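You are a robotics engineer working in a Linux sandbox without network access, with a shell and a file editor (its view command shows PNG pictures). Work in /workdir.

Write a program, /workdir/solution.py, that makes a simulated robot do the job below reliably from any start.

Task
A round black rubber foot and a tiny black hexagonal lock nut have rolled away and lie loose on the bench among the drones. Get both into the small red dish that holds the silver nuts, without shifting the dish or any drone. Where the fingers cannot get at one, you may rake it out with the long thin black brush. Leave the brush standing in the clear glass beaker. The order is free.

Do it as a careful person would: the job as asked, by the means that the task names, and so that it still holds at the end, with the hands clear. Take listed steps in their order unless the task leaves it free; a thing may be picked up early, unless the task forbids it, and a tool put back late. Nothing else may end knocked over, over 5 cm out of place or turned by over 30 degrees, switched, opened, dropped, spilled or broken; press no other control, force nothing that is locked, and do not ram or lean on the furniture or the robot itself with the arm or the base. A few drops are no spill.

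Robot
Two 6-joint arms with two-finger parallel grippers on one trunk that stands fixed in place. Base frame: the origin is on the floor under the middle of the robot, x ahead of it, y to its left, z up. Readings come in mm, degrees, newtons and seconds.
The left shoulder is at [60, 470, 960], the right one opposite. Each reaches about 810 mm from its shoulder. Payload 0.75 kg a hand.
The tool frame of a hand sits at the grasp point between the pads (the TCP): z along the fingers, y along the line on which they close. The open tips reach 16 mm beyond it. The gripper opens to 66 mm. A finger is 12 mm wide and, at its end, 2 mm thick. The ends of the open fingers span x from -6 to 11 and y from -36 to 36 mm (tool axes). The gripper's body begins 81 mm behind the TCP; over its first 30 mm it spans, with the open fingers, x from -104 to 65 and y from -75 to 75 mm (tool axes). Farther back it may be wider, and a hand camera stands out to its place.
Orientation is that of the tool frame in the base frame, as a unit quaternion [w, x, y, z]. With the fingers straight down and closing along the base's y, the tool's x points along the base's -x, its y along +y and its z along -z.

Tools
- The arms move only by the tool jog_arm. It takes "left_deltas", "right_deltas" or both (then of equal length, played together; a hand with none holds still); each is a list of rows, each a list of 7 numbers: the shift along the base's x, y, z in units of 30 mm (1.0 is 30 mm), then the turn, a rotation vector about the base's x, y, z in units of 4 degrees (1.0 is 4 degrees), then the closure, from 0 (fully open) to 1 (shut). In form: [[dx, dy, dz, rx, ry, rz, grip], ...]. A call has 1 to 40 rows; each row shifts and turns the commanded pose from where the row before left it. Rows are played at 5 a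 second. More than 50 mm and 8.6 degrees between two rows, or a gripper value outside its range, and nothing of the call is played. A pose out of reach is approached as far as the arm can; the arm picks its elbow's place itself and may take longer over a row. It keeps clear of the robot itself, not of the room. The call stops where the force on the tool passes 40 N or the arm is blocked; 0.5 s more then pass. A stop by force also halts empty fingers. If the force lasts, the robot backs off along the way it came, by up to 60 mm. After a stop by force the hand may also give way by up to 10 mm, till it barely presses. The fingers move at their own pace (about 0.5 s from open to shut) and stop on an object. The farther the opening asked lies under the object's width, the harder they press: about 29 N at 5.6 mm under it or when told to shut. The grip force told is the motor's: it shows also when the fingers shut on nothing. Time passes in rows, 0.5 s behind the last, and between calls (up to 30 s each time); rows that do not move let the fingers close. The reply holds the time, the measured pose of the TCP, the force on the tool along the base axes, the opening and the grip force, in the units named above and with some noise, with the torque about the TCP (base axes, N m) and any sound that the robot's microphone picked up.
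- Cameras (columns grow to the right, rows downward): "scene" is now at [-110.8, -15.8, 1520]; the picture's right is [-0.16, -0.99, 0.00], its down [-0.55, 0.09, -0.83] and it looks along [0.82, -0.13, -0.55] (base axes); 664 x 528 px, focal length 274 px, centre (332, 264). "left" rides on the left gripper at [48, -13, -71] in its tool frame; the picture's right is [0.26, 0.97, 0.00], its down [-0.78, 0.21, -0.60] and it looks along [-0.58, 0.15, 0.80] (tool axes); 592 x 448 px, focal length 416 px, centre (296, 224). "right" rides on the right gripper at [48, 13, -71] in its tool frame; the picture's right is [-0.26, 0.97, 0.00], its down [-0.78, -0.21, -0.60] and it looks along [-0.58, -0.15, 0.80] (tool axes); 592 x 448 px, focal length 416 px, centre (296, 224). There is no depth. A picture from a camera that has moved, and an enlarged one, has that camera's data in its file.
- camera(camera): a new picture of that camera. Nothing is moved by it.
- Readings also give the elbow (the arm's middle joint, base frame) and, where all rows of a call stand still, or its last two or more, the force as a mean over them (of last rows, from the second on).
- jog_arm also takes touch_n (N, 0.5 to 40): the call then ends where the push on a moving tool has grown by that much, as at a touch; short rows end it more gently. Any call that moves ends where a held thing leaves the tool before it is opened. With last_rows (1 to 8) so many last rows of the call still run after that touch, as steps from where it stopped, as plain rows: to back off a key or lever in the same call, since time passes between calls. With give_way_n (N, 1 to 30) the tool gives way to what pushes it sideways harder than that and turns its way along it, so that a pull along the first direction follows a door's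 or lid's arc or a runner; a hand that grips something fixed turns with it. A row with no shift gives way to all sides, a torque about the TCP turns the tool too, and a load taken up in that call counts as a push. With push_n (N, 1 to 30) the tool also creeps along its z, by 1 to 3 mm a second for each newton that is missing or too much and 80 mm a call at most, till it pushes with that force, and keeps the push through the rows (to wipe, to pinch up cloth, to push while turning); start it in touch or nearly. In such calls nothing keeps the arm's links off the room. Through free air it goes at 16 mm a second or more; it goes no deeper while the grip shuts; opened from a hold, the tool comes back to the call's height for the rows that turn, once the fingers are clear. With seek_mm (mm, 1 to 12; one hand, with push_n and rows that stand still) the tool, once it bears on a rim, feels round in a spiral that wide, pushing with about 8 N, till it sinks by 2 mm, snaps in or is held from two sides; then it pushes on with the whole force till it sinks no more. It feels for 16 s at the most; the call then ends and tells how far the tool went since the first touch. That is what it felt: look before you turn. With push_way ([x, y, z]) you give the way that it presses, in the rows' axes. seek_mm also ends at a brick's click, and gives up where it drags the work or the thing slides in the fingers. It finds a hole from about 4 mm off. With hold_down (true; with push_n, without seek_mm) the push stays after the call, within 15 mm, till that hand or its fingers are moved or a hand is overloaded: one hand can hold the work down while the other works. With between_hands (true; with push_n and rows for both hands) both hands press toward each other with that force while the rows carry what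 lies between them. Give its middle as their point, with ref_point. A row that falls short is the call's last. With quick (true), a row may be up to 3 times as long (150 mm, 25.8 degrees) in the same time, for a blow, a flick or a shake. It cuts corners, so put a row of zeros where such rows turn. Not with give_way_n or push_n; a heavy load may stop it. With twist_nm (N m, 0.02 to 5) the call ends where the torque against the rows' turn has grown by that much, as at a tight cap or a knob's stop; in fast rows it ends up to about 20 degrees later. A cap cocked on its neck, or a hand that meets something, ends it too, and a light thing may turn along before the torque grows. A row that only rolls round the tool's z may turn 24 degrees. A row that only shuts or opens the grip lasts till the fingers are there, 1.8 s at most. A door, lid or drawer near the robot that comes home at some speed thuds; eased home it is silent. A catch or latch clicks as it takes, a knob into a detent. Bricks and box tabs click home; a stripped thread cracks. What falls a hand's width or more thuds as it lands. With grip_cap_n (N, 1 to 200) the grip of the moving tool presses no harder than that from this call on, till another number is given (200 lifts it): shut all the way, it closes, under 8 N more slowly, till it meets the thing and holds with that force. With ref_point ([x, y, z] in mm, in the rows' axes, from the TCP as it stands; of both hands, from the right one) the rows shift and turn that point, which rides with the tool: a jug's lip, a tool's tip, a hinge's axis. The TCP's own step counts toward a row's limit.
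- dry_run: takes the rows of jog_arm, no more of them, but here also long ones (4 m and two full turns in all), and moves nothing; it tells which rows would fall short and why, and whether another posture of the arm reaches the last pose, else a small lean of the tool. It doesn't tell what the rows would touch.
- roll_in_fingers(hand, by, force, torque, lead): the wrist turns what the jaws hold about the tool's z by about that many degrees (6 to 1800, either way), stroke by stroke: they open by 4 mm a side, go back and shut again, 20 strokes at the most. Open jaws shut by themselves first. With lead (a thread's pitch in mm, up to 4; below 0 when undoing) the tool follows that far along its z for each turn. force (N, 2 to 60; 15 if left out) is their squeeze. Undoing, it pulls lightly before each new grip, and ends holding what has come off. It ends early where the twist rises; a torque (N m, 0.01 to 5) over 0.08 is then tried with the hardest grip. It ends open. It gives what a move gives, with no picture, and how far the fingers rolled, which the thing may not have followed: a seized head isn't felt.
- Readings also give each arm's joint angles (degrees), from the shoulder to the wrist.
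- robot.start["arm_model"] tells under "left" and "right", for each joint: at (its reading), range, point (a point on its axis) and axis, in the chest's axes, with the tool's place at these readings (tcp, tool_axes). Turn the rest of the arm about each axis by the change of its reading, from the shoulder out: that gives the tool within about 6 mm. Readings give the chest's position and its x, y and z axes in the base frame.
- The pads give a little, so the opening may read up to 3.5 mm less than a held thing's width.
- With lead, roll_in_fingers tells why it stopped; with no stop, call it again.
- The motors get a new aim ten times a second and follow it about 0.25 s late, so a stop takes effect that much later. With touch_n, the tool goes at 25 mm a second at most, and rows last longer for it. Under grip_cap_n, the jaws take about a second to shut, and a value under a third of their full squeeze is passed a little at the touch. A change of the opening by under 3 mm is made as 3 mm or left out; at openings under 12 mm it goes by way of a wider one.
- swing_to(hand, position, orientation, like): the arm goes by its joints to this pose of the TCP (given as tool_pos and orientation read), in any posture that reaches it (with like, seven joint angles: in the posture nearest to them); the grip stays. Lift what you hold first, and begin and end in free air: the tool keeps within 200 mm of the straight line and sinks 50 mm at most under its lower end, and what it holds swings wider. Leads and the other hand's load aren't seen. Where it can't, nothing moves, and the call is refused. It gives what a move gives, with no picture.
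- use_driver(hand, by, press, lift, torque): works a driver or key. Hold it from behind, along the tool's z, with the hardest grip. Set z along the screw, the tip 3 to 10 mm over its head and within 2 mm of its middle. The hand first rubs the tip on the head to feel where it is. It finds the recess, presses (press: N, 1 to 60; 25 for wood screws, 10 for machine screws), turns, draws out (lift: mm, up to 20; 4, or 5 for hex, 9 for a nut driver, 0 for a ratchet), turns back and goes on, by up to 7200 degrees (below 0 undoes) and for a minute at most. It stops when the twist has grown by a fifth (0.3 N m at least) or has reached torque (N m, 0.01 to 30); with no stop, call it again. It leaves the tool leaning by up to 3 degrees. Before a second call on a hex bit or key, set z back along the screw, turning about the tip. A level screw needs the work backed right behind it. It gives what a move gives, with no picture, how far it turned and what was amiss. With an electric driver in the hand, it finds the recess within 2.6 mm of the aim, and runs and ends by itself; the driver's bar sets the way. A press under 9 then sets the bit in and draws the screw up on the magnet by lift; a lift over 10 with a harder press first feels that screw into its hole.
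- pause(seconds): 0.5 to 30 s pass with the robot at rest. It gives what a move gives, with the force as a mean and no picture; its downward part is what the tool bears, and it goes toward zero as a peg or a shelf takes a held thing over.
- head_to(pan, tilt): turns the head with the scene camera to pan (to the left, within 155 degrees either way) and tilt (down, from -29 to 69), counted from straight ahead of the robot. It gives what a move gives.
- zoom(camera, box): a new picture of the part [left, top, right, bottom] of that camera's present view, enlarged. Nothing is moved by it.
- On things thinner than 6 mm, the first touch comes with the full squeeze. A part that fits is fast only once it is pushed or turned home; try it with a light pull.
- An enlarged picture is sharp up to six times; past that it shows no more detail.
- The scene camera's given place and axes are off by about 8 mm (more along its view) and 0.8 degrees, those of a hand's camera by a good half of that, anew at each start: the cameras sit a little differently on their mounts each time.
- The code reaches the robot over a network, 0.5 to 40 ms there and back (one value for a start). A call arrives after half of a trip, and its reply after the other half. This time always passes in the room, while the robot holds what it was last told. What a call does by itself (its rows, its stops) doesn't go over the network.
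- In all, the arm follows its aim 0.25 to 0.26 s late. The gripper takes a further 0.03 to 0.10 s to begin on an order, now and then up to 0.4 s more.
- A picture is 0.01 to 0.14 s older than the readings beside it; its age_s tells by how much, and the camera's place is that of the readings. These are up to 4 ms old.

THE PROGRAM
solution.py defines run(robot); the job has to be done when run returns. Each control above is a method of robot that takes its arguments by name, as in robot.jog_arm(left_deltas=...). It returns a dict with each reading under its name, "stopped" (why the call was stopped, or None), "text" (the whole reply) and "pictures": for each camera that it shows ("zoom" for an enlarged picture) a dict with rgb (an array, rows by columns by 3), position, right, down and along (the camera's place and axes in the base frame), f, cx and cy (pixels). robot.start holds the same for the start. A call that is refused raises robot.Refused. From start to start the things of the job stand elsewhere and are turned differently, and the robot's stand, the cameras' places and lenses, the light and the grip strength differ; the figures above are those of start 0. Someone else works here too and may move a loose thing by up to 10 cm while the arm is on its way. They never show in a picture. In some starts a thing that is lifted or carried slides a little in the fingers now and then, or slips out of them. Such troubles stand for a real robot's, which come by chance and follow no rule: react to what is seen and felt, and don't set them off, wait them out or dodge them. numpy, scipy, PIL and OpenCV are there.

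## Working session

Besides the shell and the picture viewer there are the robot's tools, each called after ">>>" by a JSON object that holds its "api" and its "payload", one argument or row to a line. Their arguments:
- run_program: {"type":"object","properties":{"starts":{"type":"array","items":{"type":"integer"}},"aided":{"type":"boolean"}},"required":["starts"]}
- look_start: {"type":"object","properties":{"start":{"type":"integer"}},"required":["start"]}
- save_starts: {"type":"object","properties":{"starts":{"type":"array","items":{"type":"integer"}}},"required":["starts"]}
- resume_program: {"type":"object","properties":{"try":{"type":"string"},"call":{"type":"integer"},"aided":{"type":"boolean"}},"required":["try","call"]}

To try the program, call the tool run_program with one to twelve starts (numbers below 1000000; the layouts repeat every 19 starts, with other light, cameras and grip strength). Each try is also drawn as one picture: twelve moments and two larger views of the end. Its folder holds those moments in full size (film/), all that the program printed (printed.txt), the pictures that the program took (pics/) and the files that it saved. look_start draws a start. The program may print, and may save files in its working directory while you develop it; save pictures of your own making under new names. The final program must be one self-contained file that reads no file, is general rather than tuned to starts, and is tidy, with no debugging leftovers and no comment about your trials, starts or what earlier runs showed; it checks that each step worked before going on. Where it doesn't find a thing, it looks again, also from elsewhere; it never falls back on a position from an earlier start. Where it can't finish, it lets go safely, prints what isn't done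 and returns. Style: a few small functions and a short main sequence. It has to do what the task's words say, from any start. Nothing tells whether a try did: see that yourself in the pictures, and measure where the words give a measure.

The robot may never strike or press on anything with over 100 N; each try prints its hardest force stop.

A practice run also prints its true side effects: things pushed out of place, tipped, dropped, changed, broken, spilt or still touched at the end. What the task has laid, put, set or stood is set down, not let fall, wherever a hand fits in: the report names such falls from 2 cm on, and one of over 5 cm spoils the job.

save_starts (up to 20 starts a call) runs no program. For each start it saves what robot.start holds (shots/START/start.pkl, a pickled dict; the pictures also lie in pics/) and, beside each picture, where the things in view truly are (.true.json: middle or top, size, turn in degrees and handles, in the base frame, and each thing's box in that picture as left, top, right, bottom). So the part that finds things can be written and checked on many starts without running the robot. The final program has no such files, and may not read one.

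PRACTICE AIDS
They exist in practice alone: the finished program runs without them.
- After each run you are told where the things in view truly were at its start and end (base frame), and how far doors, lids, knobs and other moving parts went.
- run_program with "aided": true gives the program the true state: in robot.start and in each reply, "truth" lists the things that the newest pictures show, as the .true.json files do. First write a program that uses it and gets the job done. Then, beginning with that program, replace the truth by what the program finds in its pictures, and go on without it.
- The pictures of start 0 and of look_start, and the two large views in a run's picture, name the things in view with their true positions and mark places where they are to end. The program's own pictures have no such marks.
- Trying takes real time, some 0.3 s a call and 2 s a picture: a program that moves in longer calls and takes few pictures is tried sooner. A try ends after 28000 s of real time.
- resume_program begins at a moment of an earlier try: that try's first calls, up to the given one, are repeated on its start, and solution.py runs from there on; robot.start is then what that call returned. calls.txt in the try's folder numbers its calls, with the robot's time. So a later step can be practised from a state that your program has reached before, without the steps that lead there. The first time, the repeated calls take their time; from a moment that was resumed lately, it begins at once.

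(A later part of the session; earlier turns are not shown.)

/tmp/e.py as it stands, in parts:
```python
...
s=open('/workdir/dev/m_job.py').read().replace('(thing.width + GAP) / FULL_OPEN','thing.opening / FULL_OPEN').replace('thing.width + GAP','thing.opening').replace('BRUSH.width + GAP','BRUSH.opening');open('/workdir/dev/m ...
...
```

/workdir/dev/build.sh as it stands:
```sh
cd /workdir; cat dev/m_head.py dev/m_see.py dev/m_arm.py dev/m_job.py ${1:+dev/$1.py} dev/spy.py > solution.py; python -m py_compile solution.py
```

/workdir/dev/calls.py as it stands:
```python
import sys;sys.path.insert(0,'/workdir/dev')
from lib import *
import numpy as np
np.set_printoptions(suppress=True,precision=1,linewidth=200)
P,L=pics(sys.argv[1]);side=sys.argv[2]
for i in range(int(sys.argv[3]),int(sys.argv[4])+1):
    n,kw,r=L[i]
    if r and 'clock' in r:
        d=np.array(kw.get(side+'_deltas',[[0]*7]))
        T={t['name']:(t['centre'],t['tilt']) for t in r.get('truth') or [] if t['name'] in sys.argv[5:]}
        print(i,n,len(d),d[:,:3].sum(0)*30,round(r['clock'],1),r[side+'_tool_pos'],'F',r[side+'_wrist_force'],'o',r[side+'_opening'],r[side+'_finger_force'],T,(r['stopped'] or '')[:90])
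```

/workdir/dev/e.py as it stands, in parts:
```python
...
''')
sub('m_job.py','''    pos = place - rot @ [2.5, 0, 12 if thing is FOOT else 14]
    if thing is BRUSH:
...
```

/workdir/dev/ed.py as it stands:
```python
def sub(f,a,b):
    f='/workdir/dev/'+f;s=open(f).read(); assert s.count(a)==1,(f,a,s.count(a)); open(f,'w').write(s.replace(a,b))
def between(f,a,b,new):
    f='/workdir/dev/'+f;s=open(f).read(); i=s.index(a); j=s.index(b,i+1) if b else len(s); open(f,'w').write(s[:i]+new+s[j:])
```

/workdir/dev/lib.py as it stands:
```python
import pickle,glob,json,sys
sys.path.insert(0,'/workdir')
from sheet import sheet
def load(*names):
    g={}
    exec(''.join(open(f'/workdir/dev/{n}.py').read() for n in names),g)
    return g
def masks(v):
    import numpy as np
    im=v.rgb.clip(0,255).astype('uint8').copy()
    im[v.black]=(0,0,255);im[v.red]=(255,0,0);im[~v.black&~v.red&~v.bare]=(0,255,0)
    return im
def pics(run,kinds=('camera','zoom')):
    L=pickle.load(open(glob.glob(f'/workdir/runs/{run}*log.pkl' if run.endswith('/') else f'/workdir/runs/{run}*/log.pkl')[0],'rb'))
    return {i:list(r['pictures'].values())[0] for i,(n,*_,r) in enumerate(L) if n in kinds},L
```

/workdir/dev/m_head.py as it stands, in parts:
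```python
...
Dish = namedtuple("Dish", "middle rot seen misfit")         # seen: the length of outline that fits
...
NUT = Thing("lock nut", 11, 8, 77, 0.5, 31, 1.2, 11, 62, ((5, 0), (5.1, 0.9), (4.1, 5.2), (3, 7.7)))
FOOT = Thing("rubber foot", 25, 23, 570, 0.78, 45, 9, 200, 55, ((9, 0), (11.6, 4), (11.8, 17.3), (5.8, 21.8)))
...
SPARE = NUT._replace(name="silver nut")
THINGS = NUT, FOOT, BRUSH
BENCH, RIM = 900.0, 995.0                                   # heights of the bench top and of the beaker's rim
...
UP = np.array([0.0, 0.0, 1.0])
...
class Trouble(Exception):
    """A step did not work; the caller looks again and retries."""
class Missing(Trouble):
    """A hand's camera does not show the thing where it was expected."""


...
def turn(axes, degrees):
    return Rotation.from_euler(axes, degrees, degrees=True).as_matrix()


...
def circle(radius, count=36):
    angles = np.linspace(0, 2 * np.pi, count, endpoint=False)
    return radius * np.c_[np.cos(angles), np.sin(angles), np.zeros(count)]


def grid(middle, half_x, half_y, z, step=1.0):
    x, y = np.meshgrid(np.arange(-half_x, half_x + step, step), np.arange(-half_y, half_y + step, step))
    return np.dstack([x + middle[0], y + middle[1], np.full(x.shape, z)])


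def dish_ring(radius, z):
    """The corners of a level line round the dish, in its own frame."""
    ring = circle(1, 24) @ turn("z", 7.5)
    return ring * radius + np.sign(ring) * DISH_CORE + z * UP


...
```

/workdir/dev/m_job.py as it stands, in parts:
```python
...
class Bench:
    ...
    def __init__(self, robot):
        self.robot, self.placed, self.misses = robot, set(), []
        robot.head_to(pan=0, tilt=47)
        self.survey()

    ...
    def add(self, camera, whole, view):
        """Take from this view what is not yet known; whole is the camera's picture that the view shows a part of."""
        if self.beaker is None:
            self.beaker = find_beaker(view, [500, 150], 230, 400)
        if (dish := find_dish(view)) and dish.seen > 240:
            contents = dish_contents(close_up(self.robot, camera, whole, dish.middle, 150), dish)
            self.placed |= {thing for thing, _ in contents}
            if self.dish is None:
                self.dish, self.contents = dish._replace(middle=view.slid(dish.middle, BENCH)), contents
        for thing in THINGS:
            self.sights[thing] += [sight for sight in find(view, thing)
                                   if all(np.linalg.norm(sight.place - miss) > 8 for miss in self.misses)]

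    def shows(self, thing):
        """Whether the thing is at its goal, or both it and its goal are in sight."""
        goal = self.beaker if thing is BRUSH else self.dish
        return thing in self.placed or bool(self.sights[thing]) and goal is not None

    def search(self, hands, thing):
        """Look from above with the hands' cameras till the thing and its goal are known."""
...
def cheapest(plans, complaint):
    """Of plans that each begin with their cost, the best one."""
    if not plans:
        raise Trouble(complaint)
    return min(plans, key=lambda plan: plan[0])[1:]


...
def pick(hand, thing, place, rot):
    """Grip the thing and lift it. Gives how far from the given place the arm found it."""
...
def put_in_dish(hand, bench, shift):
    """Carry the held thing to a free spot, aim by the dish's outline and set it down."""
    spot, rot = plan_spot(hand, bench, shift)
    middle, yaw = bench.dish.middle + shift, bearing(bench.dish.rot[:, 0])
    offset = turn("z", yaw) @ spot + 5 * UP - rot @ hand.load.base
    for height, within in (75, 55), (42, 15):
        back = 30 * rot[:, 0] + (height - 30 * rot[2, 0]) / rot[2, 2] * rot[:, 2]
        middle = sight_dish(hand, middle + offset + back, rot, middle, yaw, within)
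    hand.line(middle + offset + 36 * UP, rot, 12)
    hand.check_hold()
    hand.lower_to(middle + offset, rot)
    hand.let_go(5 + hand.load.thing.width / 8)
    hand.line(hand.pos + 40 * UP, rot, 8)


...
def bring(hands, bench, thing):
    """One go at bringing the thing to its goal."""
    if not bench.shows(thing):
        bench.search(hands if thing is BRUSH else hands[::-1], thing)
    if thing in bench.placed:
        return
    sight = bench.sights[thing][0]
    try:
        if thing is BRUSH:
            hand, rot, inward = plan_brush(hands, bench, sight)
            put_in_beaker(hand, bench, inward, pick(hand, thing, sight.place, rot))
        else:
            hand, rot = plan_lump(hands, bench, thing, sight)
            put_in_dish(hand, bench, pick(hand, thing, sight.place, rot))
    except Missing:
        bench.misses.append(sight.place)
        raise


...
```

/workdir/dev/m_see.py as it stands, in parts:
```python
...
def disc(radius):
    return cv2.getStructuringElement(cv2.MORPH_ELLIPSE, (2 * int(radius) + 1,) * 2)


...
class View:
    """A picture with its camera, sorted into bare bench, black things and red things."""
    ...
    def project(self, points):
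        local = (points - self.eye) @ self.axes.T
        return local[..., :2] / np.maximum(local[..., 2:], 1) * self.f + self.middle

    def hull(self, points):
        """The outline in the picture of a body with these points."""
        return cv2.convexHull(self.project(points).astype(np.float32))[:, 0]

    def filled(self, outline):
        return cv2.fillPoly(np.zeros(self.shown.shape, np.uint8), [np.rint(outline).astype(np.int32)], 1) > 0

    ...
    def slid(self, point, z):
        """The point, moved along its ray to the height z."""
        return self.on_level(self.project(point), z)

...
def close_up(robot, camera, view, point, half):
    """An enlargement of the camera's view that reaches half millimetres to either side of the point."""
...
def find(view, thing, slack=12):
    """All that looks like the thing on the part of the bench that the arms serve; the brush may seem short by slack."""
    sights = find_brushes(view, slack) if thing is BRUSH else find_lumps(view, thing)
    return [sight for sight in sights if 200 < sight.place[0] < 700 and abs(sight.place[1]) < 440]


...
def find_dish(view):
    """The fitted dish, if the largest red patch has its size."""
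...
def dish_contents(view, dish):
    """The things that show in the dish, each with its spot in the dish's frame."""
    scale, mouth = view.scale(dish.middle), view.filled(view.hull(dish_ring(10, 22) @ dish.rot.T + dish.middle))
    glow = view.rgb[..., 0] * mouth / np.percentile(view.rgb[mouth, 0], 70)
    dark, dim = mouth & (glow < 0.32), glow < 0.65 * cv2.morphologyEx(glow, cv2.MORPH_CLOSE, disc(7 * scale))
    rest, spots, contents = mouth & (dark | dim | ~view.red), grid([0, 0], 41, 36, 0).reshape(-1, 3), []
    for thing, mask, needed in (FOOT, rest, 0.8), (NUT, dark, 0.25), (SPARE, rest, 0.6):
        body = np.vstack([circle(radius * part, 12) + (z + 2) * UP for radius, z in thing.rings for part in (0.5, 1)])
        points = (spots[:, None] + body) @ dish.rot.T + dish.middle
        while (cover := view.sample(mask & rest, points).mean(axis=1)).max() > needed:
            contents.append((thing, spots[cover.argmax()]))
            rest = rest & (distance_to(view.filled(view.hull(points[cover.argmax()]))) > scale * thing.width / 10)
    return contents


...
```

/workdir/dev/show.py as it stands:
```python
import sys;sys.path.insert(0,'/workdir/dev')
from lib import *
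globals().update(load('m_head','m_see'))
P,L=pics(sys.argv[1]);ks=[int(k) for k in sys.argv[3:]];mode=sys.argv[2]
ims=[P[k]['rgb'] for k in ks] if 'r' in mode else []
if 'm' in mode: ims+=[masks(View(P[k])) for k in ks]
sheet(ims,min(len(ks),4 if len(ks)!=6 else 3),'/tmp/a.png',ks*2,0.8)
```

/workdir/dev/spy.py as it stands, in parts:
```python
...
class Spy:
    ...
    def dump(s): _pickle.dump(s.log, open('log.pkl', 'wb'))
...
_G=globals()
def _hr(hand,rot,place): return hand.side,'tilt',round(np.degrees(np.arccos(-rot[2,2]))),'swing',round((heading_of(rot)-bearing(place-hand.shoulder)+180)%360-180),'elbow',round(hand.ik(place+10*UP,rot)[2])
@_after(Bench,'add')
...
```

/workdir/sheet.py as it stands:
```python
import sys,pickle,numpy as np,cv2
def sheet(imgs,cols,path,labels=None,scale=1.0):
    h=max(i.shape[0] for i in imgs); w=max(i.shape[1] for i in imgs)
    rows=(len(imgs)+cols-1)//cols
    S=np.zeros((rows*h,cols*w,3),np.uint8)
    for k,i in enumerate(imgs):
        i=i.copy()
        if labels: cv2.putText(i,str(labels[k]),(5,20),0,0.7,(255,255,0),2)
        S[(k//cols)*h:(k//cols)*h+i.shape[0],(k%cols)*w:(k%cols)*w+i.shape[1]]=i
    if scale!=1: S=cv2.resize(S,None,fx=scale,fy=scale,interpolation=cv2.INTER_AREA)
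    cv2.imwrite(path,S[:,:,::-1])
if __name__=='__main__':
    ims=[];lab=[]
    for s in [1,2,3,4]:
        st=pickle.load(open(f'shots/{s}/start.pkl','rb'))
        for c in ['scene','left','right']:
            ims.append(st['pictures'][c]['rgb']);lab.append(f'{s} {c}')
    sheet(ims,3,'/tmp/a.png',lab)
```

```bash
cd /workdir; python dev/calls.py 030_start33/ right 38 45 'lock nut' 'nut dish'; python dev/calls.py 030_start17/ right 90 98 'lock nut' 'nut dish'; python - <<'E'
import sys;sys.path.insert(0,'/workdir/dev')
from lib import *
ims=[];ks=[]
for run,k in (('030_start32/',10),('030_start32/',55),('030_start17/',105),('030_start17/',149)):
    P,L=pics(run);ims.append(P[k]['rgb']);ks.append(k)
sheet(ims,2,'/tmp/a.png',ks,1.0)
E
```

```text
39 jog_arm 6 [47.3 19.2 -5.1] 47.0 [460.5, 2.9, 953.8] F [-16.1, -21.3, -5.4] o 9.8 9.6 {'nut dish': ([462.0, -17.0, 911.0], 0), 'lock nut': ([464.0, 1.0, 942.0], 25)} 
40 jog_arm 4 [-0.1 -0.5 -6. ] 48.3 [460.6, 2.2, 928.9] F [15.6, 20.9, 2.1] o 9.8 9.9 {'nut dish': ([462.0, -17.0, 911.0], 0), 'lock nut': ([464.0, 1.0, 918.0], 25)} 
41 jog_arm 3 [ -0.4   0.  -27.2] 49.5 [460.3, 2.2, 925.7] F [3.0, 2.5, 6.0] o 9.8 9.9 {'nut dish': ([462.0, -17.0, 911.0], 0), 'lock nut': ([464.0, 1.0, 914.0], 25)} 
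42 jog_arm 2 [ 0.   0.  -5.2] 50.4 [461.0, 2.1, 919.7] F [5.2, 7.9, 7.9] o 9.8 9.7 {'nut dish': ([462.0, -17.0, 911.0], 0), 'lock nut': ([464.0, 1.0, 908.0], 25)} 
43 jog_arm 2 [0. 0. 0.] 51.5 [461.0, 2.6, 919.7] F [5.6, 7.3, 7.5] o 15.8 0.1 {'nut dish': ([463.0, -19.0, 911.0], 0), 'lock nut': ([466.0, 2.0, 906.0], 0)} 
44 jog_arm 7 [ 0.5 -0.3 65.7] 53.5 [461.1, 2.0, 953.2] F [-0.4, 0.8, -8.0] o 15.8 0.1 {'nut dish': ([463.0, -20.0, 911.0], 0), 'lock nut': ([465.0, 1.0, 906.0], 0)} 
45 jog_arm 6 [-32.7 -27.1 106. ] 55.2 [434.0, -22.6, 1064.0] F [-0.1, 0.1, -8.2] o 15.8 0.1 {'nut dish': ([463.0, -20.0, 911.0], 0), 'lock nut': ([465.0, 1.0, 906.0], 0)} 
91 jog_arm 6 [25.9 44.5 -7.8] 111.8 [423.0, 23.8, 956.3] F [-15.7, -21.2, -5.2] o 7.5 9.8 {'nut dish': ([447.0, 22.0, 911.0], 0), 'lock nut': ([423.0, 26.0, 944.0], 89)} 
92 jog_arm 4 [ -0.6  -0.7 -28.7] 113.2 [424.1, 25.3, 932.9] F [3.7, 3.4, 6.9] o 7.5 10.6 {'nut dish': ([447.0, 22.0, 911.0], 0), 'lock nut': ([425.0, 28.0, 921.0], 89)} 
93 jog_arm 4 [-0.3 -0.3 -7. ] 114.5 [423.4, 24.9, 923.1] F [4.4, 5.0, 4.5] o 7.5 10.3 {'nut dish': ([447.0, 22.0, 911.0], 0), 'lock nut': ([424.0, 27.0, 911.0], 89)} 
94 jog_arm 2 [ 0.   0.  -2.3] 115.3 [423.4, 24.8, 921.6] F [3.6, 4.9, 6.6] o 7.5 10.3 {'nut dish': ([447.0, 22.0, 911.0], 0), 'lock nut': ([424.0, 27.0, 910.0], 89)} 
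95 jog_arm 2 [ 0.   0.  -0.8] 116.2 [423.4, 24.6, 919.7] F [4.7, 5.1, 6.2] o 7.5 9.7 {'nut dish': ([447.0, 22.0, 911.0], 0), 'lock nut': ([424.0, 27.0, 908.0], 89)} 
96 jog_arm 2 [0. 0. 0.] 117.8 [423.5, 24.7, 919.7] F [4.2, 4.5, 2.1] o 13.5 0.1 {'nut dish': ([444.0, 24.0, 911.0], 0), 'lock nut': ([423.0, 30.0, 906.0], 98)} 
97 jog_arm 7 [ 0.5  0.6 63.4] 119.7 [423.0, 24.2, 952.2] F [0.9, -0.3, -9.6] o 13.5 0.1 {'nut dish': ([444.0, 23.0, 911.0], 0), 'lock nut': ([423.0, 29.0, 906.0], 98)} 
98 jog_arm 6 [-11.1 -17.9  86.4] 121.4 [412.7, 9.5, 1063.0] F [-14.9, -18.5, -11.7] o 13.5 0.2 {'nut dish': ([444.0, 23.0, 911.0], 0), 'lock nut': ([423.0, 29.0, 906.0], 98)} 
```

View /tmp/a.png

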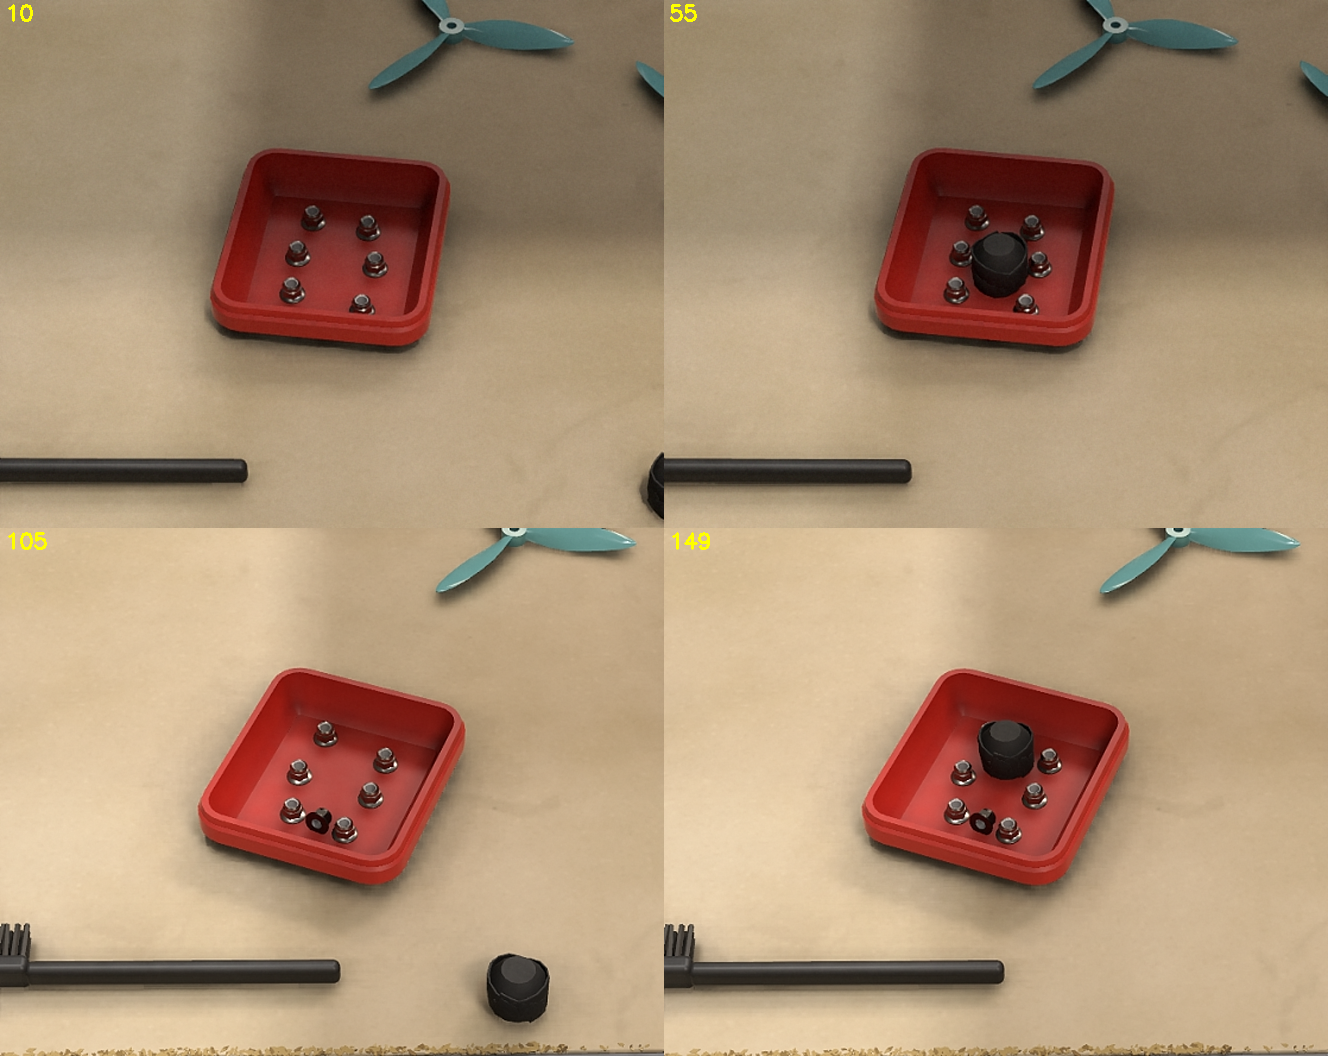

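```bash
cd /workdir; cat > dev/t24.py <<'E'
import sys;sys.path.insert(0,'/workdir/dev')
from lib import *
import numpy as np
globals().update(load('m_head','m_see'))
np.set_printoptions(suppress=True,precision=1,linewidth=200)
P,L=pics(sys.argv[1])
for i in map(int,sys.argv[2:]):
    r=L[i][2];T=r['truth'];d=[t for t in T if t['name']=='nut dish'][0]
    R=turn('z',d['yaw']);print(i,'dish',d['centre'],d['yaw'],d['size'],d['foot_top_z'])
    for t in T:
        if t['name'] in('spare nut','lock nut'): print('  ',t['name'],(np.array(t['centre'])-d['centre'])@R,t['centre'],t['yaw'],t['size'])
    if 'right_tool_pos' in r:
        rot=Rotation.from_quat(r['right_orientation'],scalar_first=True).as_matrix();print('  y axis in dish',rot[:,1]@R,'tcp',(np.array(r['right_tool_pos'])-d['centre'])@R)
E
python dev/t24.py 030_start33/ 42 43; python dev/t24.py 030_start17/ 95 96; python dev/show.py 030_start33/ r 36 38
```

```text
42 dish [462.0, -17.0, 911.0] 26.0 [102.0, 92.0, 22.0] [900.0, 922.0]
   lock nut [ 9.7 15.3 -3. ] [464.0, 1.0, 908.0] 6.0 [11.0, 10.0, 8.0]
   spare nut [ 0.3 16.6 -5. ] [455.0, -2.0, 906.0] 75.0 [11.0, 10.0, 8.0]
   spare nut [24.5 13.7 -5. ] [478.0, 6.0, 906.0] 62.0 [11.0, 10.0, 8.0]
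   spare nut [-22.5  15.4  -5. ] [435.0, -13.0, 906.0] 42.0 [11.0, 10.0, 8.0]
   spare nut [ 20.7 -12.3  -5. ] [486.0, -19.0, 906.0] 33.0 [11.0, 10.0, 8.0]
   spare nut [ -1.2 -18.3  -5. ] [469.0, -34.0, 906.0] 50.0 [11.0, 10.0, 8.0]
   spare nut [-28.5 -17.3  -5. ] [444.0, -45.0, 906.0] 46.0 [11.0, 10.0, 8.0]
  y axis in dish [0. 1. 0.] tcp [ 7.5 17.6  8.7]
43 dish [463.0, -19.0, 911.0] 26.0 [102.0, 92.0, 22.0] [900.0, 922.0]
   lock nut [11.9 17.6 -5. ] [466.0, 2.0, 906.0] 16.0 [11.0, 10.0, 8.0]
   spare nut [ 0.3 16.6 -5. ] [456.0, -4.0, 906.0] 75.0 [11.0, 10.0, 8.0]
   spare nut [24. 15. -5.] [478.0, 5.0, 906.0] 62.0 [11.0, 10.0, 8.0]
   spare nut [-22.5  15.4  -5. ] [436.0, -15.0, 906.0] 42.0 [11.0, 10.0, 8.0]
   spare nut [ 21.1 -11.4  -5. ] [487.0, -20.0, 906.0] 33.0 [11.0, 10.0, 8.0]
   spare nut [ -1.2 -18.3  -5. ] [470.0, -36.0, 906.0] 50.0 [11.0, 10.0, 8.0]
   spare nut [-28.  -16.4  -5. ] [445.0, -46.0, 906.0] 46.0 [11.0, 10.0, 8.0]
  y axis in dish [0. 1. 0.] tcp [ 7.7 20.3  8.7]
95 dish [447.0, 22.0, 911.0] 159.0 [102.0, 92.0, 22.0] [900.0, 922.0]
   lock nut [23.3  3.6 -3. ] [424.0, 27.0, 908.0] -118.0 [11.0, 10.0, 8.0]
   spare nut [24.7 13.8 -5. ] [419.0, 18.0, 906.0] -166.0 [11.0, 10.0, 8.0]
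   spare nut [ 20.8 -12.4  -5. ] [432.0, 41.0, 906.0] 165.0 [11.0, 10.0, 8.0]
   spare nut [ 0.8 17.4 -5. ] [440.0, 6.0, 906.0] -152.0 [11.0, 10.0, 8.0]
   spare nut [ -1.4 -18.7  -5. ] [455.0, 39.0, 906.0] -178.0 [11.0, 10.0, 8.0]
   spare nut [-22.2  16.1  -5. ] [462.0, -1.0, 906.0] 174.0 [11.0, 10.0, 8.0]
   spare nut [-29.  -16.5  -5. ] [480.0, 27.0, 906.0] 178.0 [11.0, 10.0, 8.0]
  y axis in dish [ 1.  -0.1 -0. ] tcp [23.   6.   8.7]
96 dish [444.0, 24.0, 911.0] 159.0 [102.0, 92.0, 22.0] [900.0, 922.0]
   lock nut [21.8  1.9 -5. ] [423.0, 30.0, 906.0] -119.0 [11.0, 10.0, 8.0]
   spare nut [22.5 14.  -5. ] [418.0, 19.0, 906.0] -166.0 [11.0, 10.0, 8.0]
   spare nut [ 19.5 -11.8  -5. ] [430.0, 42.0, 906.0] 165.0 [11.0, 10.0, 8.0]
   spare nut [-0.5 18.  -5. ] [438.0, 7.0, 906.0] -153.0 [11.0, 10.0, 8.0]
   spare nut [ -2.7 -18.2  -5. ] [453.0, 40.0, 906.0] -178.0 [11.0, 10.0, 8.0]
   spare nut [-23.2  15.7  -5. ] [460.0, 1.0, 906.0] 174.0 [11.0, 10.0, 8.0]
   spare nut [-30.3 -15.9  -5. ] [478.0, 28.0, 906.0] 178.0 [11.0, 10.0, 8.0]
  y axis in dish [ 1.  -0.1  0. ] tcp [19.4  6.7  8.7]
```

```bash
cd /workdir; cat > dev/t25.py <<'E'
# collect dish close-ups with truth
import sys;sys.path.insert(0,'/workdir/dev')
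from lib import *
import numpy as np,os
globals().update(load('m_head','m_see'))
out=[]
for d in sorted(glob.glob('/workdir/runs/0[123]*')):
    if not os.path.exists(d+'/log.pkl'): continue
    L=pickle.load(open(d+'/log.pkl','rb'));T={}
    for i,(n,*_,r) in enumerate(L):
        if r is None: continue
        tr=r.get('truth') or []
        for t in tr: T[t['name']]=t
        if n=='zoom' and i>=4 and [x[0] for x in L[i-4:i]]==['camera','zoom','zoom','zoom'] and 'nut dish' in T:
            p=r['pictures']['zoom'];v=View(p);dish=find_dish(v)
            if dish: out.append((os.path.basename(d),i,p,tuple(dish),dict(T),[t for t in tr if t['name']=='spare nut']))
print(len(out));pickle.dump(out,open('/tmp/dishes.pkl','wb'))
E
time python dev/t25.py; ls shots | wc -l
```

```text
324
39
real	0m41.945s
user	0m37.069s
sys	0m3.459s
```

```bash
cd /workdir; cat > dev/t26.py <<'E'
import sys;sys.path.insert(0,'/workdir/dev')
from lib import *
import numpy as np,os
globals().update(load('m_head','m_see'))
np.set_printoptions(suppress=True,precision=2,linewidth=200)
D=pickle.load(open('/tmp/dishes.pkl','rb'))
def indish(T,name):
    if name not in T: return None
    d=T['nut dish'];p=(np.array(T[name]['centre'])-d['centre'])@turn('z',d['yaw'])
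    return p if abs(p[0])<48 and abs(p[1])<43 and p[2]<15 else None
bad=[];n=0
for name,i,p,dish,T,S in D:
    v=View(p);dish=Dish(*dish)
    c=dish_contents(v,dish);N=[s for t,s in c if t is NUT];F=[s for t,s in c if t is FOOT]
    tn,tf=indish(T,'lock nut'),indish(T,'rubber foot');n+=tn is not None
    if len(N)!=(tn is not None) or len(F)!=(tf is not None): print(name,i,'nut',tn,[s[:2] for s in N],'foot',tf,len(F));bad.append((p['rgb'][100:430,170:500],i))
print(n,len(bad))
if bad: sheet([b[0] for b in bad[:24]],6,'/tmp/a.png',[b[1] for b in bad[:24]],0.8)
E
time python dev/t26.py
```

```text
014_start0 121 nut [33.79 10.41 -5.  ] [] foot [-11.65   3.22   2.  ] 1
014_start0 172 nut [33.79 10.41 -5.  ] [] foot [-11.65   3.22   2.  ] 1
018_start2 175 nut [23.  1. -5.] [array([-21.,   3.]), array([22., -9.])] foot [-7.  0.  2.] 1
018_start2 227 nut [23.  1. -5.] [array([-21.,   2.]), array([22., -9.])] foot [-7.  0.  2.] 1
019_start7 114 nut [ 8.9  -1.68 -5.  ] [array([9., 1.]), array([  0., -13.])] foot [-11.1   1.3   2. ] 1
019_start7 163 nut [ 8.9  -1.68 -5.  ] [array([9., 2.]), array([  1., -12.])] foot [-11.1   1.3   2. ] 1
020_start11 106 nut [14.9   3.33 -5.  ] [] foot [-8.22  0.71  2.  ] 1
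020_start11 156 nut [14.9   3.33 -5.  ] [] foot [-8.22  0.71  2.  ] 1
020_start9 123 nut [22.73  2.31 -5.  ] [] foot [-7.09 -1.64  2.  ] 1
020_start9 183 nut [22.73  2.31 -5.  ] [] foot [-7.09 -1.64  2.  ] 1
021_start6 258 nut [11.37  0.85 -5.  ] [] foot [-11.94  -3.79   2.  ] 1
022_start13 52 nut [16.39  6.04 -5.  ] [array([-16., -11.]), array([-15.,  -4.])] foot None 0
022_start17 127 nut [23.05  1.35 -5.  ] [array([24.,  1.]), array([-16.,  14.])] foot [-10.41  -0.78   2.  ] 1
022_start17 179 nut [23.05  1.35 -5.  ] [array([23.,  0.]), array([-16.,  14.])] foot [-10.41  -0.78   2.  ] 1
023_start22 85 nut [19.03  3.87 -5.  ] [array([-17.,  -3.]), array([-21., -11.])] foot None 0
023_start22 140 nut [19.03  3.87 -5.  ] [array([-17.,  -1.]), array([-20.,  -9.])] foot [-9.25  3.37  2.  ] 1
023_start22 198 nut [19.03  3.87 -5.  ] [array([-16.,  -1.]), array([-21., -11.])] foot [-9.25  3.37  2.  ] 1
023_start25 101 nut [12.54  1.64 -5.  ] [] foot [-10.77  -3.     2.  ] 1
023_start25 145 nut [12.54  1.64 -5.  ] [] foot [-10.77  -3.     2.  ] 1
023_start26 96 nut [ 8.9  -1.68 -5.  ] [array([9., 1.]), array([  1., -13.])] foot [-11.4    0.35   2.  ] 1
023_start26 144 nut [ 8.9  -1.68 -5.  ] [array([9., 1.]), array([  1., -13.])] foot [-11.4    0.35   2.  ] 1
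030_start17 149 nut [21.76  1.92 -5.  ] [array([23.,  2.]), array([-18.,  14.])] foot [-16.01  -2.93   2.  ] 1
030_start17 200 nut [21.76  1.92 -5.  ] [array([23.,  1.]), array([-17.,  14.])] foot [-16.01  -2.93   2.  ] 1
030_start30 103 nut [14.25  1.44 -5.  ] [] foot [-4.76 -1.53  2.  ] 1
030_start30 152 nut [14.25  1.44 -5.  ] [] foot [-4.76 -1.53  2.  ] 1
193 25
real	2m13.347s
user	2m0.708s
sys	0m10.371s
```

View /tmp/a.png

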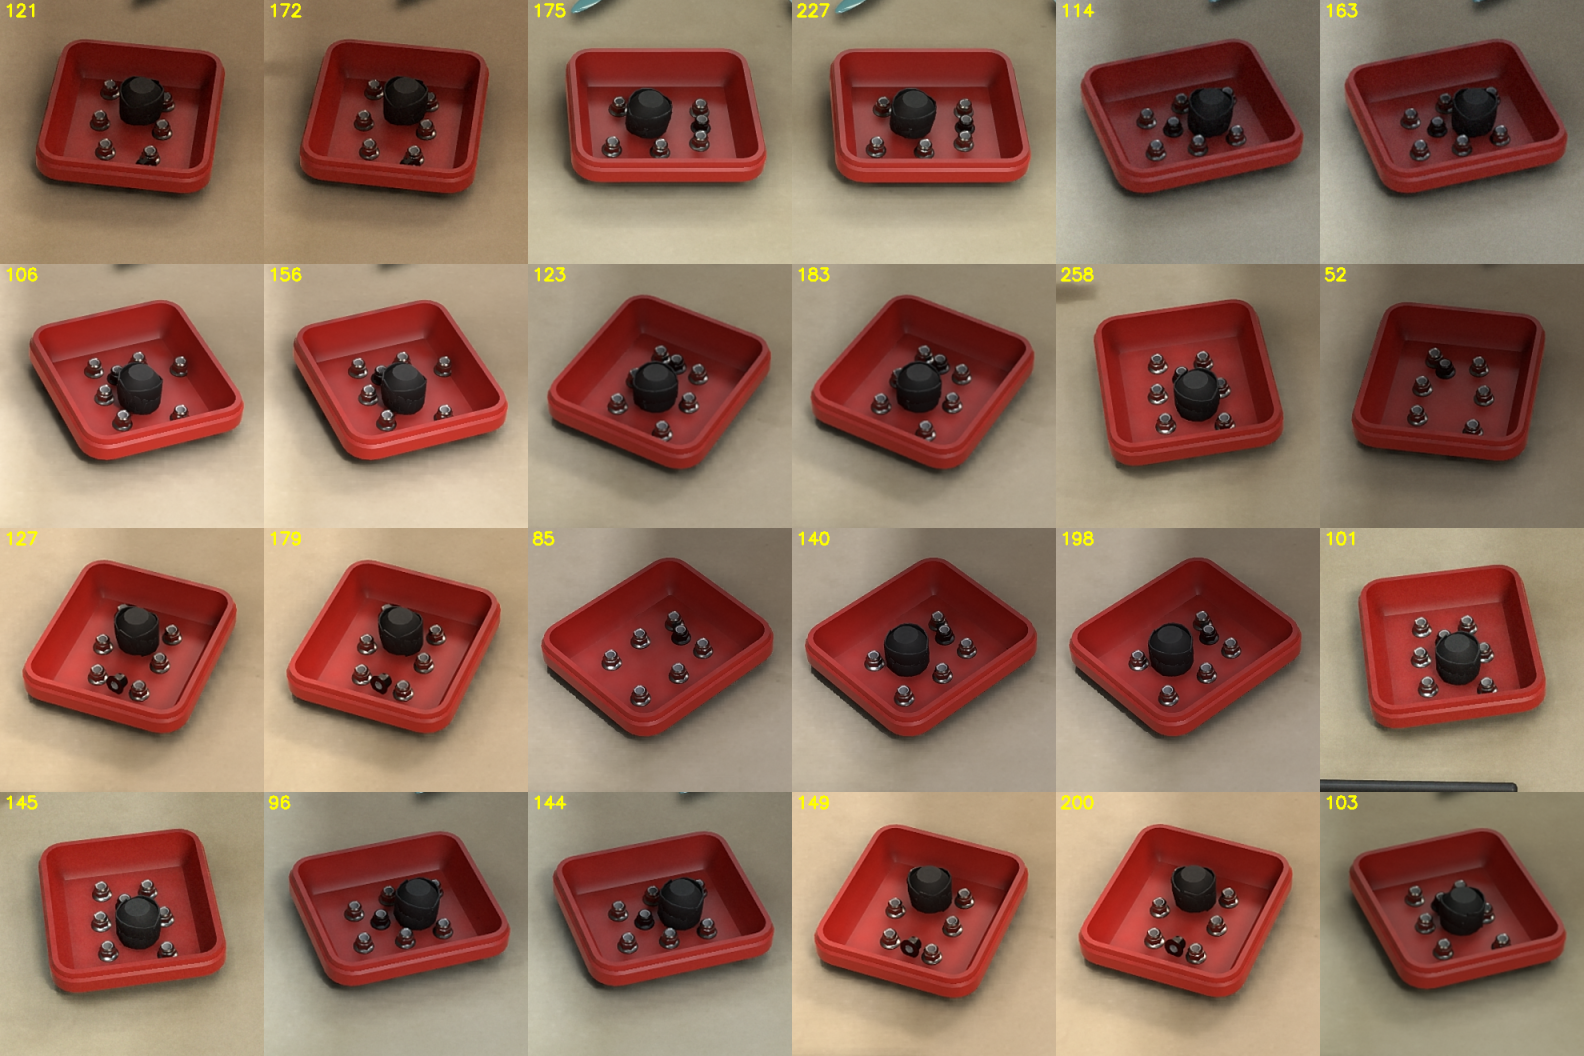

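```bash
cd /workdir; cat > dev/t27.py <<'E'
import sys;sys.path.insert(0,'/workdir/dev')
from lib import *
import numpy as np,os
globals().update(load('m_head','m_see'))
np.set_printoptions(suppress=True,precision=2,linewidth=200)
D=pickle.load(open('/tmp/dishes.pkl','rb'))
def indish(T,name):
    if name not in T: return None
    d=T['nut dish'];p=(np.array(T[name]['centre'])-d['centre'])@turn('z',d['yaw'])
    return p if abs(p[0])<48 and abs(p[1])<43 and p[2]<15 else None
R={}
for name,i,p,dish,T,S in D:
    tn,tf=indish(T,'lock nut'),indish(T,'rubber foot')
    if tf is not None: continue
    view=View(p);dish=Dish(*dish)
    scale, mouth = view.scale(dish.middle), view.filled(view.hull(dish_ring(10, 22) @ dish.rot.T + dish.middle))
    glow = view.rgb[..., 0] * mouth / np.percentile(view.rgb[mouth, 0], 70)
    loc=glow/np.maximum(cv2.morphologyEx(glow, cv2.MORPH_CLOSE, disc(7 * scale)),.01)
    loc2=glow/np.maximum(cv2.morphologyEx(cv2.morphologyEx(glow, cv2.MORPH_OPEN, disc(2 * scale)), cv2.MORPH_CLOSE, disc(9 * scale)),.01)
    spots=grid([0, 0], 41, 36, 0).reshape(-1, 3)
    body = np.vstack([circle(radius * part, 12) + (z + 2) * UP for radius, z in NUT.rings for part in (0.5, 1)])
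    points = (spots[:, None] + body) @ dish.rot.T + dish.middle
    u,v=np.moveaxis(np.rint(view.project(points)).astype(int),-1,0)
    F={'g.32':glow<.32,'g.25':glow<.25,'l.3':loc<.3,'l.35':loc<.35,'l.4':loc<.4,'l.45':loc<.45,'m.35':loc2<.35,'m.4':loc2<.4,'m.45':loc2<.45,'m.5':loc2<.5}
    for k,m in F.items(): R.setdefault(k,[]).append((tn is not None,(m&mouth)[v,u].mean(1).max(),name,i))
for k,r in R.items():
    a=sorted(x[1] for x in r if x[0]);b=sorted(x[1] for x in r if not x[0])
    print(k,len(a),np.array(a[:6]),np.median(a).round(2),'|',len(b),np.array(b[-6:]))
E
time python dev/t27.py
```

```text
g.32 78 [0.26 0.3  0.3  0.31 0.32 0.33] 0.56 | 122 [0.11 0.11 0.12 0.15 0.15 0.25]
g.25 78 [0.19 0.19 0.23 0.23 0.24 0.24] 0.45 | 122 [0. 0. 0. 0. 0. 0.]
l.3 78 [0.2  0.2  0.22 0.23 0.23 0.24] 0.53 | 122 [0.08 0.08 0.09 0.09 0.09 0.1 ]
l.35 78 [0.27 0.28 0.3  0.31 0.31 0.31] 0.59 | 122 [0.2  0.21 0.21 0.24 0.24 0.25]
l.4 78 [0.33 0.35 0.42 0.44 0.44 0.44] 0.65 | 122 [0.38 0.38 0.38 0.39 0.39 0.41]
l.45 78 [0.49 0.5  0.5  0.51 0.51 0.53] 0.68 | 122 [0.51 0.51 0.53 0.53 0.54 0.54]
m.35 78 [0.1  0.11 0.12 0.14 0.14 0.14] 0.58 | 122 [0.14 0.14 0.15 0.15 0.16 0.16]
m.4 78 [0.25 0.25 0.26 0.27 0.27 0.28] 0.64 | 122 [0.28 0.28 0.3  0.3  0.32 0.32]
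m.45 78 [0.43 0.45 0.46 0.46 0.46 0.47] 0.68 | 122 [0.45 0.45 0.46 0.47 0.47 0.49]
m.5 78 [0.52 0.53 0.53 0.53 0.54 0.56] 0.72 | 122 [0.54 0.54 0.56 0.58 0.58 0.59]
real	0m37.857s
user	0m36.167s
sys	0m1.174s
```

```bash
cd /workdir; grep -h "bench " runs/0[23]*/dev.txt | grep "placed.*'l'" | grep -v "sights \[\[\]," | cut -c1-200; echo; grep -h "bench " runs/0[23]*/dev.txt | grep "placed.*'r'" | grep -v "sights \[\[[^]]*\]*, \[\]," | cut -c1-200
cd dev; python - <<'E'
from ed import *
sub('m_see.py','mouth & (glow < 0.32)','mouth & (glow < 0.25)')
sub('m_see.py','(NUT, dark, 0.25)','(NUT, dark, 0.14)')
between('m_job.py','        if (dish := find_dish(view)) and dish.seen > 240:','    def shows(self, thing):','''        for thing in THINGS:
            self.sights[thing] += [sight for sight in find(view, thing)
                                   if all(np.linalg.norm(sight.place - miss) > 8 for miss in self.misses)]
        if (dish := find_dish(view)) and dish.seen > 240:
            contents = dish_contents(close_up(self.robot, camera, whole, dish.middle, 150), dish)
            self.placed |= {thing for thing, _ in contents if not self.sights.get(thing)}
            if self.dish is None:
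                self.dish, self.contents = dish._replace(middle=view.slid(dish.middle, BENCH)), contents

''')
sub('m_job.py','''    offset = turn("z", yaw) @ spot + 5 * UP - rot @ hand.load.base
''','''    rise = max(5, SPARE.height + 3 - hand.load.thing.hover)     # a fingertip on a silver nut would drag the dish
    offset = turn("z", yaw) @ spot + rise * UP - rot @ hand.load.base
''')
E
sed -n 14,42p m_job.py; cat ed.py; cd ..; python dev/t26.py
```

```text
[142 165] bench scene beaker [551. 233. 995.] dish (([460.3, -98.9]), 324) sights [[[696.0, 260.0]], [], []] placed ['l', 'r', 's']
[145 169] bench left beaker [551. 233. 995.] dish (([460.3, -98.9]), 324) sights [[[696.0, 260.0]], [], []] placed ['l', 'r', 's']
[147 172] bench left beaker [551. 233. 995.] dish (([460.3, -98.9]), 324) sights [[[696.0, 260.0]], [], []] placed ['l', 'r', 's']
[149 175] bench left beaker [551. 233. 995.] dish (([460.3, -98.9]), 324) sights [[[696.0, 260.0]], [], []] placed ['l', 'r', 's']
[151 178] bench left beaker [551. 233. 995.] dish (([460.3, -98.9]), 324) sights [[[696.0, 260.0]], [], []] placed ['l', 'r', 's']
[153 180] bench left beaker [551. 233. 995.] dish (([460.3, -98.9]), 324) sights [[[696.0, 260.0]], [], []] placed ['l', 'r', 's']
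[158 187] bench right beaker [551. 233. 995.] dish (([460.3, -98.9]), 324) sights [[[696.0, 260.0]], [], []] placed ['l', 'r', 's']
[161 190] bench right beaker [551. 233. 995.] dish (([460.3, -98.9]), 324) sights [[[696.0, 260.0]], [], []] placed ['l', 'r', 's']
[163 193] bench right beaker [551. 233. 995.] dish (([460.3, -98.9]), 324) sights [[[696.0, 260.0]], [], []] placed ['l', 'r', 's']
[165 196] bench right beaker [551. 233. 995.] dish (([460.3, -98.9]), 324) sights [[[696.0, 260.0]], [], []] placed ['l', 'r', 's']
[168 198] bench right beaker [551. 233. 995.] dish (([460.3, -98.9]), 324) sights [[[696.0, 260.0]], [], []] placed ['l', 'r', 's']
[10 7] bench scene beaker [532. 418. 995.] dish (([477.5,  45.7]), 315) sights [[[377.0, -207.0]], [[343.0, -99.0]], [[354.0, 208.0]]] placed ['s', 'l']
[55 62] bench scene beaker [532. 419. 995.] dish (([477.5,  45.8]), 318) sights [[[377.0, -207.0]], [], [[355.0, 208.0]]] placed ['s', 'l', 'r']
[99 122] bench scene beaker [532. 419. 995.] dish (([477.5,  45.7]), 321) sights [[[377.0, -207.0]], [], []] placed ['l', 'r', 's']

[181 222] bench left beaker [437. 410. 995.] dish (([455.8,  78.8]), 281) sights [[], [[638.0, -285.0]], []] placed ['r', 'l', 's']
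[183 225] bench left beaker [437. 410. 995.] dish (([455.8,  78.8]), 281) sights [[], [[638.0, -285.0]], []] placed ['r', 'l', 's']
[185 228] bench left beaker [437. 410. 995.] dish (([455.8,  78.8]), 281) sights [[], [[638.0, -285.0]], []] placed ['r', 'l', 's']
[187 231] bench left beaker [437. 410. 995.] dish (([455.8,  78.8]), 281) sights [[], [[638.0, -285.0]], []] placed ['r', 'l', 's']
[192 238] bench right beaker [437. 410. 995.] dish (([455.8,  78.8]), 281) sights [[], [[638.0, -285.0]], []] placed ['r', 'l', 's']
[195 241] bench right beaker [437. 410. 995.] dish (([455.8,  78.8]), 281) sights [[], [[638.0, -285.0]], []] placed ['r', 'l', 's']
[197 244] bench right beaker [437. 410. 995.] dish (([455.8,  78.8]), 281) sights [[], [[638.0, -285.0]], []] placed ['r', 'l', 's']
[199 248] bench right beaker [437. 410. 995.] dish (([455.8,  78.8]), 281) sights [[], [[638.0, -285.0]], []] placed ['r', 'l', 's']
[201 250] bench right beaker [437. 410. 995.] dish (([455.8,  78.8]), 281) sights [[], [[638.0, -285.0]], []] placed ['r', 'l', 's']
[283 334] bench left beaker [448. 393. 995.] dish (([459.6,  70.8]), 275) sights [[], [[646.0, -284.0]], []] placed ['r', 'b', 's']
[285 338] bench left beaker [448. 393. 995.] dish (([459.6,  70.8]), 275) sights [[], [[646.0, -284.0]], [[552.0, 405.0]]] placed ['r', 'b', 's']
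[287 341] bench left beaker [448. 393. 995.] dish (([459.6,  70.8]), 275) sights [[], [[646.0, -284.0]], [[552.0, 405.0]]] placed ['r', 'b', 's']
[289 343] bench left beaker [448. 393. 995.] dish (([459.6,  70.8]), 275) sights [[], [[646.0, -284.0]], [[552.0, 405.0]]] placed ['r', 'b', 's']
    def survey(self):
        """Look anew with the head camera; both hands are parked."""
        self.whole, self.view = head_view(self.robot)
        self.beaker, self.dish, self.contents, self.sights = None, None, [], {thing: [] for thing in THINGS}
        self.add("scene", self.whole, self.view)
        if self.beaker is not None and brush_stands(self.view, self.beaker):
            self.placed.add(BRUSH)

    def add(self, camera, whole, view):
        """Take from this view what is not yet known; whole is the camera's picture that the view shows a part of."""
        if self.beaker is None:
            self.beaker = find_beaker(view, [500, 150], 230, 400)
        for thing in THINGS:
            self.sights[thing] += [sight for sight in find(view, thing)
                                   if all(np.linalg.norm(sight.place - miss) > 8 for miss in self.misses)]
        if (dish := find_dish(view)) and dish.seen > 240:
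            contents = dish_contents(close_up(self.robot, camera, whole, dish.middle, 150), dish)
            self.placed |= {thing for thing, _ in contents if not self.sights.get(thing)}
            if self.dish is None:
                self.dish, self.contents = dish._replace(middle=view.slid(dish.middle, BENCH)), contents

    def shows(self, thing):
        """Whether the thing is at its goal, or both it and its goal are in sight."""
        goal = self.beaker if thing is BRUSH else self.dish
        return thing in self.placed or bool(self.sights[thing]) and goal is not None

    def search(self, hands, thing):
        """Look from above with the hands' cameras till the thing and its goal are known."""
        for hand in hands:
def sub(f,a,b):
    f='/workdir/dev/'+f;s=open(f).read(); assert s.count(a)==1,(f,a,s.count(a)); open(f,'w').write(s.replace(a,b))
def between(f,a,b,new):
    f='/workdir/dev/'+f;s=open(f).read(); i=s.index(a); j=s.index(b,i+1) if b else len(s); open(f,'w').write(s[:i]+new+s[j:])
013_start0 92 nut None [array([-18.,  13.])] foot [-6.24  1.04  2.  ] 1
013_start0 97 nut None [array([-15.,  13.])] foot [-6.24  1.04  2.  ] 1
016_start0 84 nut [32.64 11.24 -5.  ] [array([-18.,  12.]), array([31., 14.])] foot [-11.33   1.24   2.  ] 1
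016_start0 127 nut [32.64 11.24 -5.  ] [array([-18.,  12.]), array([31., 14.])] foot [-11.33   1.24   2.  ] 1
020_start11 106 nut [14.9   3.33 -5.  ] [] foot [-8.22  0.71  2.  ] 1
020_start11 156 nut [14.9   3.33 -5.  ] [] foot [-8.22  0.71  2.  ] 1
021_start6 258 nut [11.37  0.85 -5.  ] [] foot [-11.94  -3.79   2.  ] 1
022_start17 127 nut [23.05  1.35 -5.  ] [array([25.,  3.]), array([-18.,  12.])] foot [-10.41  -0.78   2.  ] 1
022_start17 179 nut [23.05  1.35 -5.  ] [array([23.,  4.]), array([-18.,  12.])] foot [-10.41  -0.78   2.  ] 1
023_start22 85 nut [19.03  3.87 -5.  ] [array([-16.,  -1.]), array([-21., -10.])] foot None 0
023_start22 127 nut [19.03  3.87 -5.  ] [array([-16.,  -1.]), array([-23., -11.])] foot [-9.25  3.37  2.  ] 1
023_start22 140 nut [19.03  3.87 -5.  ] [array([-16.,  -1.]), array([-21.,  -9.])] foot [-9.25  3.37  2.  ] 1
023_start22 198 nut [19.03  3.87 -5.  ] [array([-16.,  -1.]), array([-21.,  -9.])] foot [-9.25  3.37  2.  ] 1
023_start25 101 nut [12.54  1.64 -5.  ] [] foot [-10.77  -3.     2.  ] 1
023_start25 145 nut [12.54  1.64 -5.  ] [] foot [-10.77  -3.     2.  ] 1
023_start26 96 nut [ 8.9  -1.68 -5.  ] [array([9., 1.]), array([  0., -11.])] foot [-11.4    0.35   2.  ] 1
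023_start26 144 nut [ 8.9  -1.68 -5.  ] [array([9., 1.]), array([  1., -11.])] foot [-11.4    0.35   2.  ] 1
030_start17 149 nut [21.76  1.92 -5.  ] [array([22.,  2.]), array([-17.,  13.])] foot [-16.01  -2.93   2.  ] 1
193 18
```

```bash
cd /workdir; grep -l "696.0, 260.0" runs/*/dev.txt; grep "bench scene" runs/02[2-4]*/dev.txt runs/03*/dev.txt | python -c "
import sys,re,ast
for l in sys.stdin:
    m=re.search(r'sights (.*) placed (.*)',l);s=ast.literal_eval(m[1]);p=ast.literal_eval(m[2])
    if any(len(x)>(k not in p) for x,k in zip(s,'lrb')): print(l.split(':')[0],l.split(':')[1][:9],s,p)
"
cd dev; python - <<'E'
from ed import *
sub('m_job.py','if not self.sights.get(thing)}','if thing in self.released or not self.sights.get(thing)}')
sub('m_job.py','self.robot, self.placed, self.misses = robot, set(), []','self.robot, self.released, self.placed, self.misses = robot, set(), set(), []')
sub('m_job.py','''            put_in_dish(hand, bench, pick(hand, thing, sight.place, rot))
''','''            put_in_dish(hand, bench, pick(hand, thing, sight.place, rot))
            bench.released.add(thing)
''')
sub('m_job.py','        raise Trouble(complaint)','        raise Missing(complaint)')
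sub('m_head.py','''"""A hand's camera does not show the thing where it was expected."""''','''"""The thing is not to be had where it was seen."""''')
E
cd ..; sed -i 's/np.degrees(np.arccos(-rot\[2,2\]))/tilt_of(rot)/' dev/spy.py; sh dev/build.sh;  awk 'length>120{print FILENAME": "FNR": "length}' dev/m_[hsaj]*.py
```

```text
runs/023_start23/dev.txt
runs/023_start23/dev.txt [23 23] b [[[374.0, -254.0], [696.0, 260.0]], [[375.0, -207.0]], [[351.0, 90.0]]] ['s']
runs/023_start23/dev.txt [142 165] [[[696.0, 260.0]], [], []] ['l', 'r', 's']
runs/024_start27/dev.txt [167 208] [[], [[478.0, -157.0]], [[647.0, 116.0]]] ['s', 'l', 'b']
runs/024_start27/dev.txt [180 225] [[], [[478.0, -157.0]], [[647.0, 116.0]]] ['s', 'l', 'b']
runs/024_start27/dev.txt [193 241] [[], [[478.0, -157.0]], [[647.0, 116.0]]] ['s', 'l', 'b']
runs/030_start32/dev.txt [10 7] be [[[377.0, -207.0]], [[343.0, -99.0]], [[354.0, 208.0]]] ['s', 'l']
runs/030_start32/dev.txt [55 62] b [[[377.0, -207.0]], [], [[355.0, 208.0]]] ['s', 'l', 'r']
runs/030_start32/dev.txt [99 122]  [[[377.0, -207.0]], [], []] ['l', 'r', 's']
```

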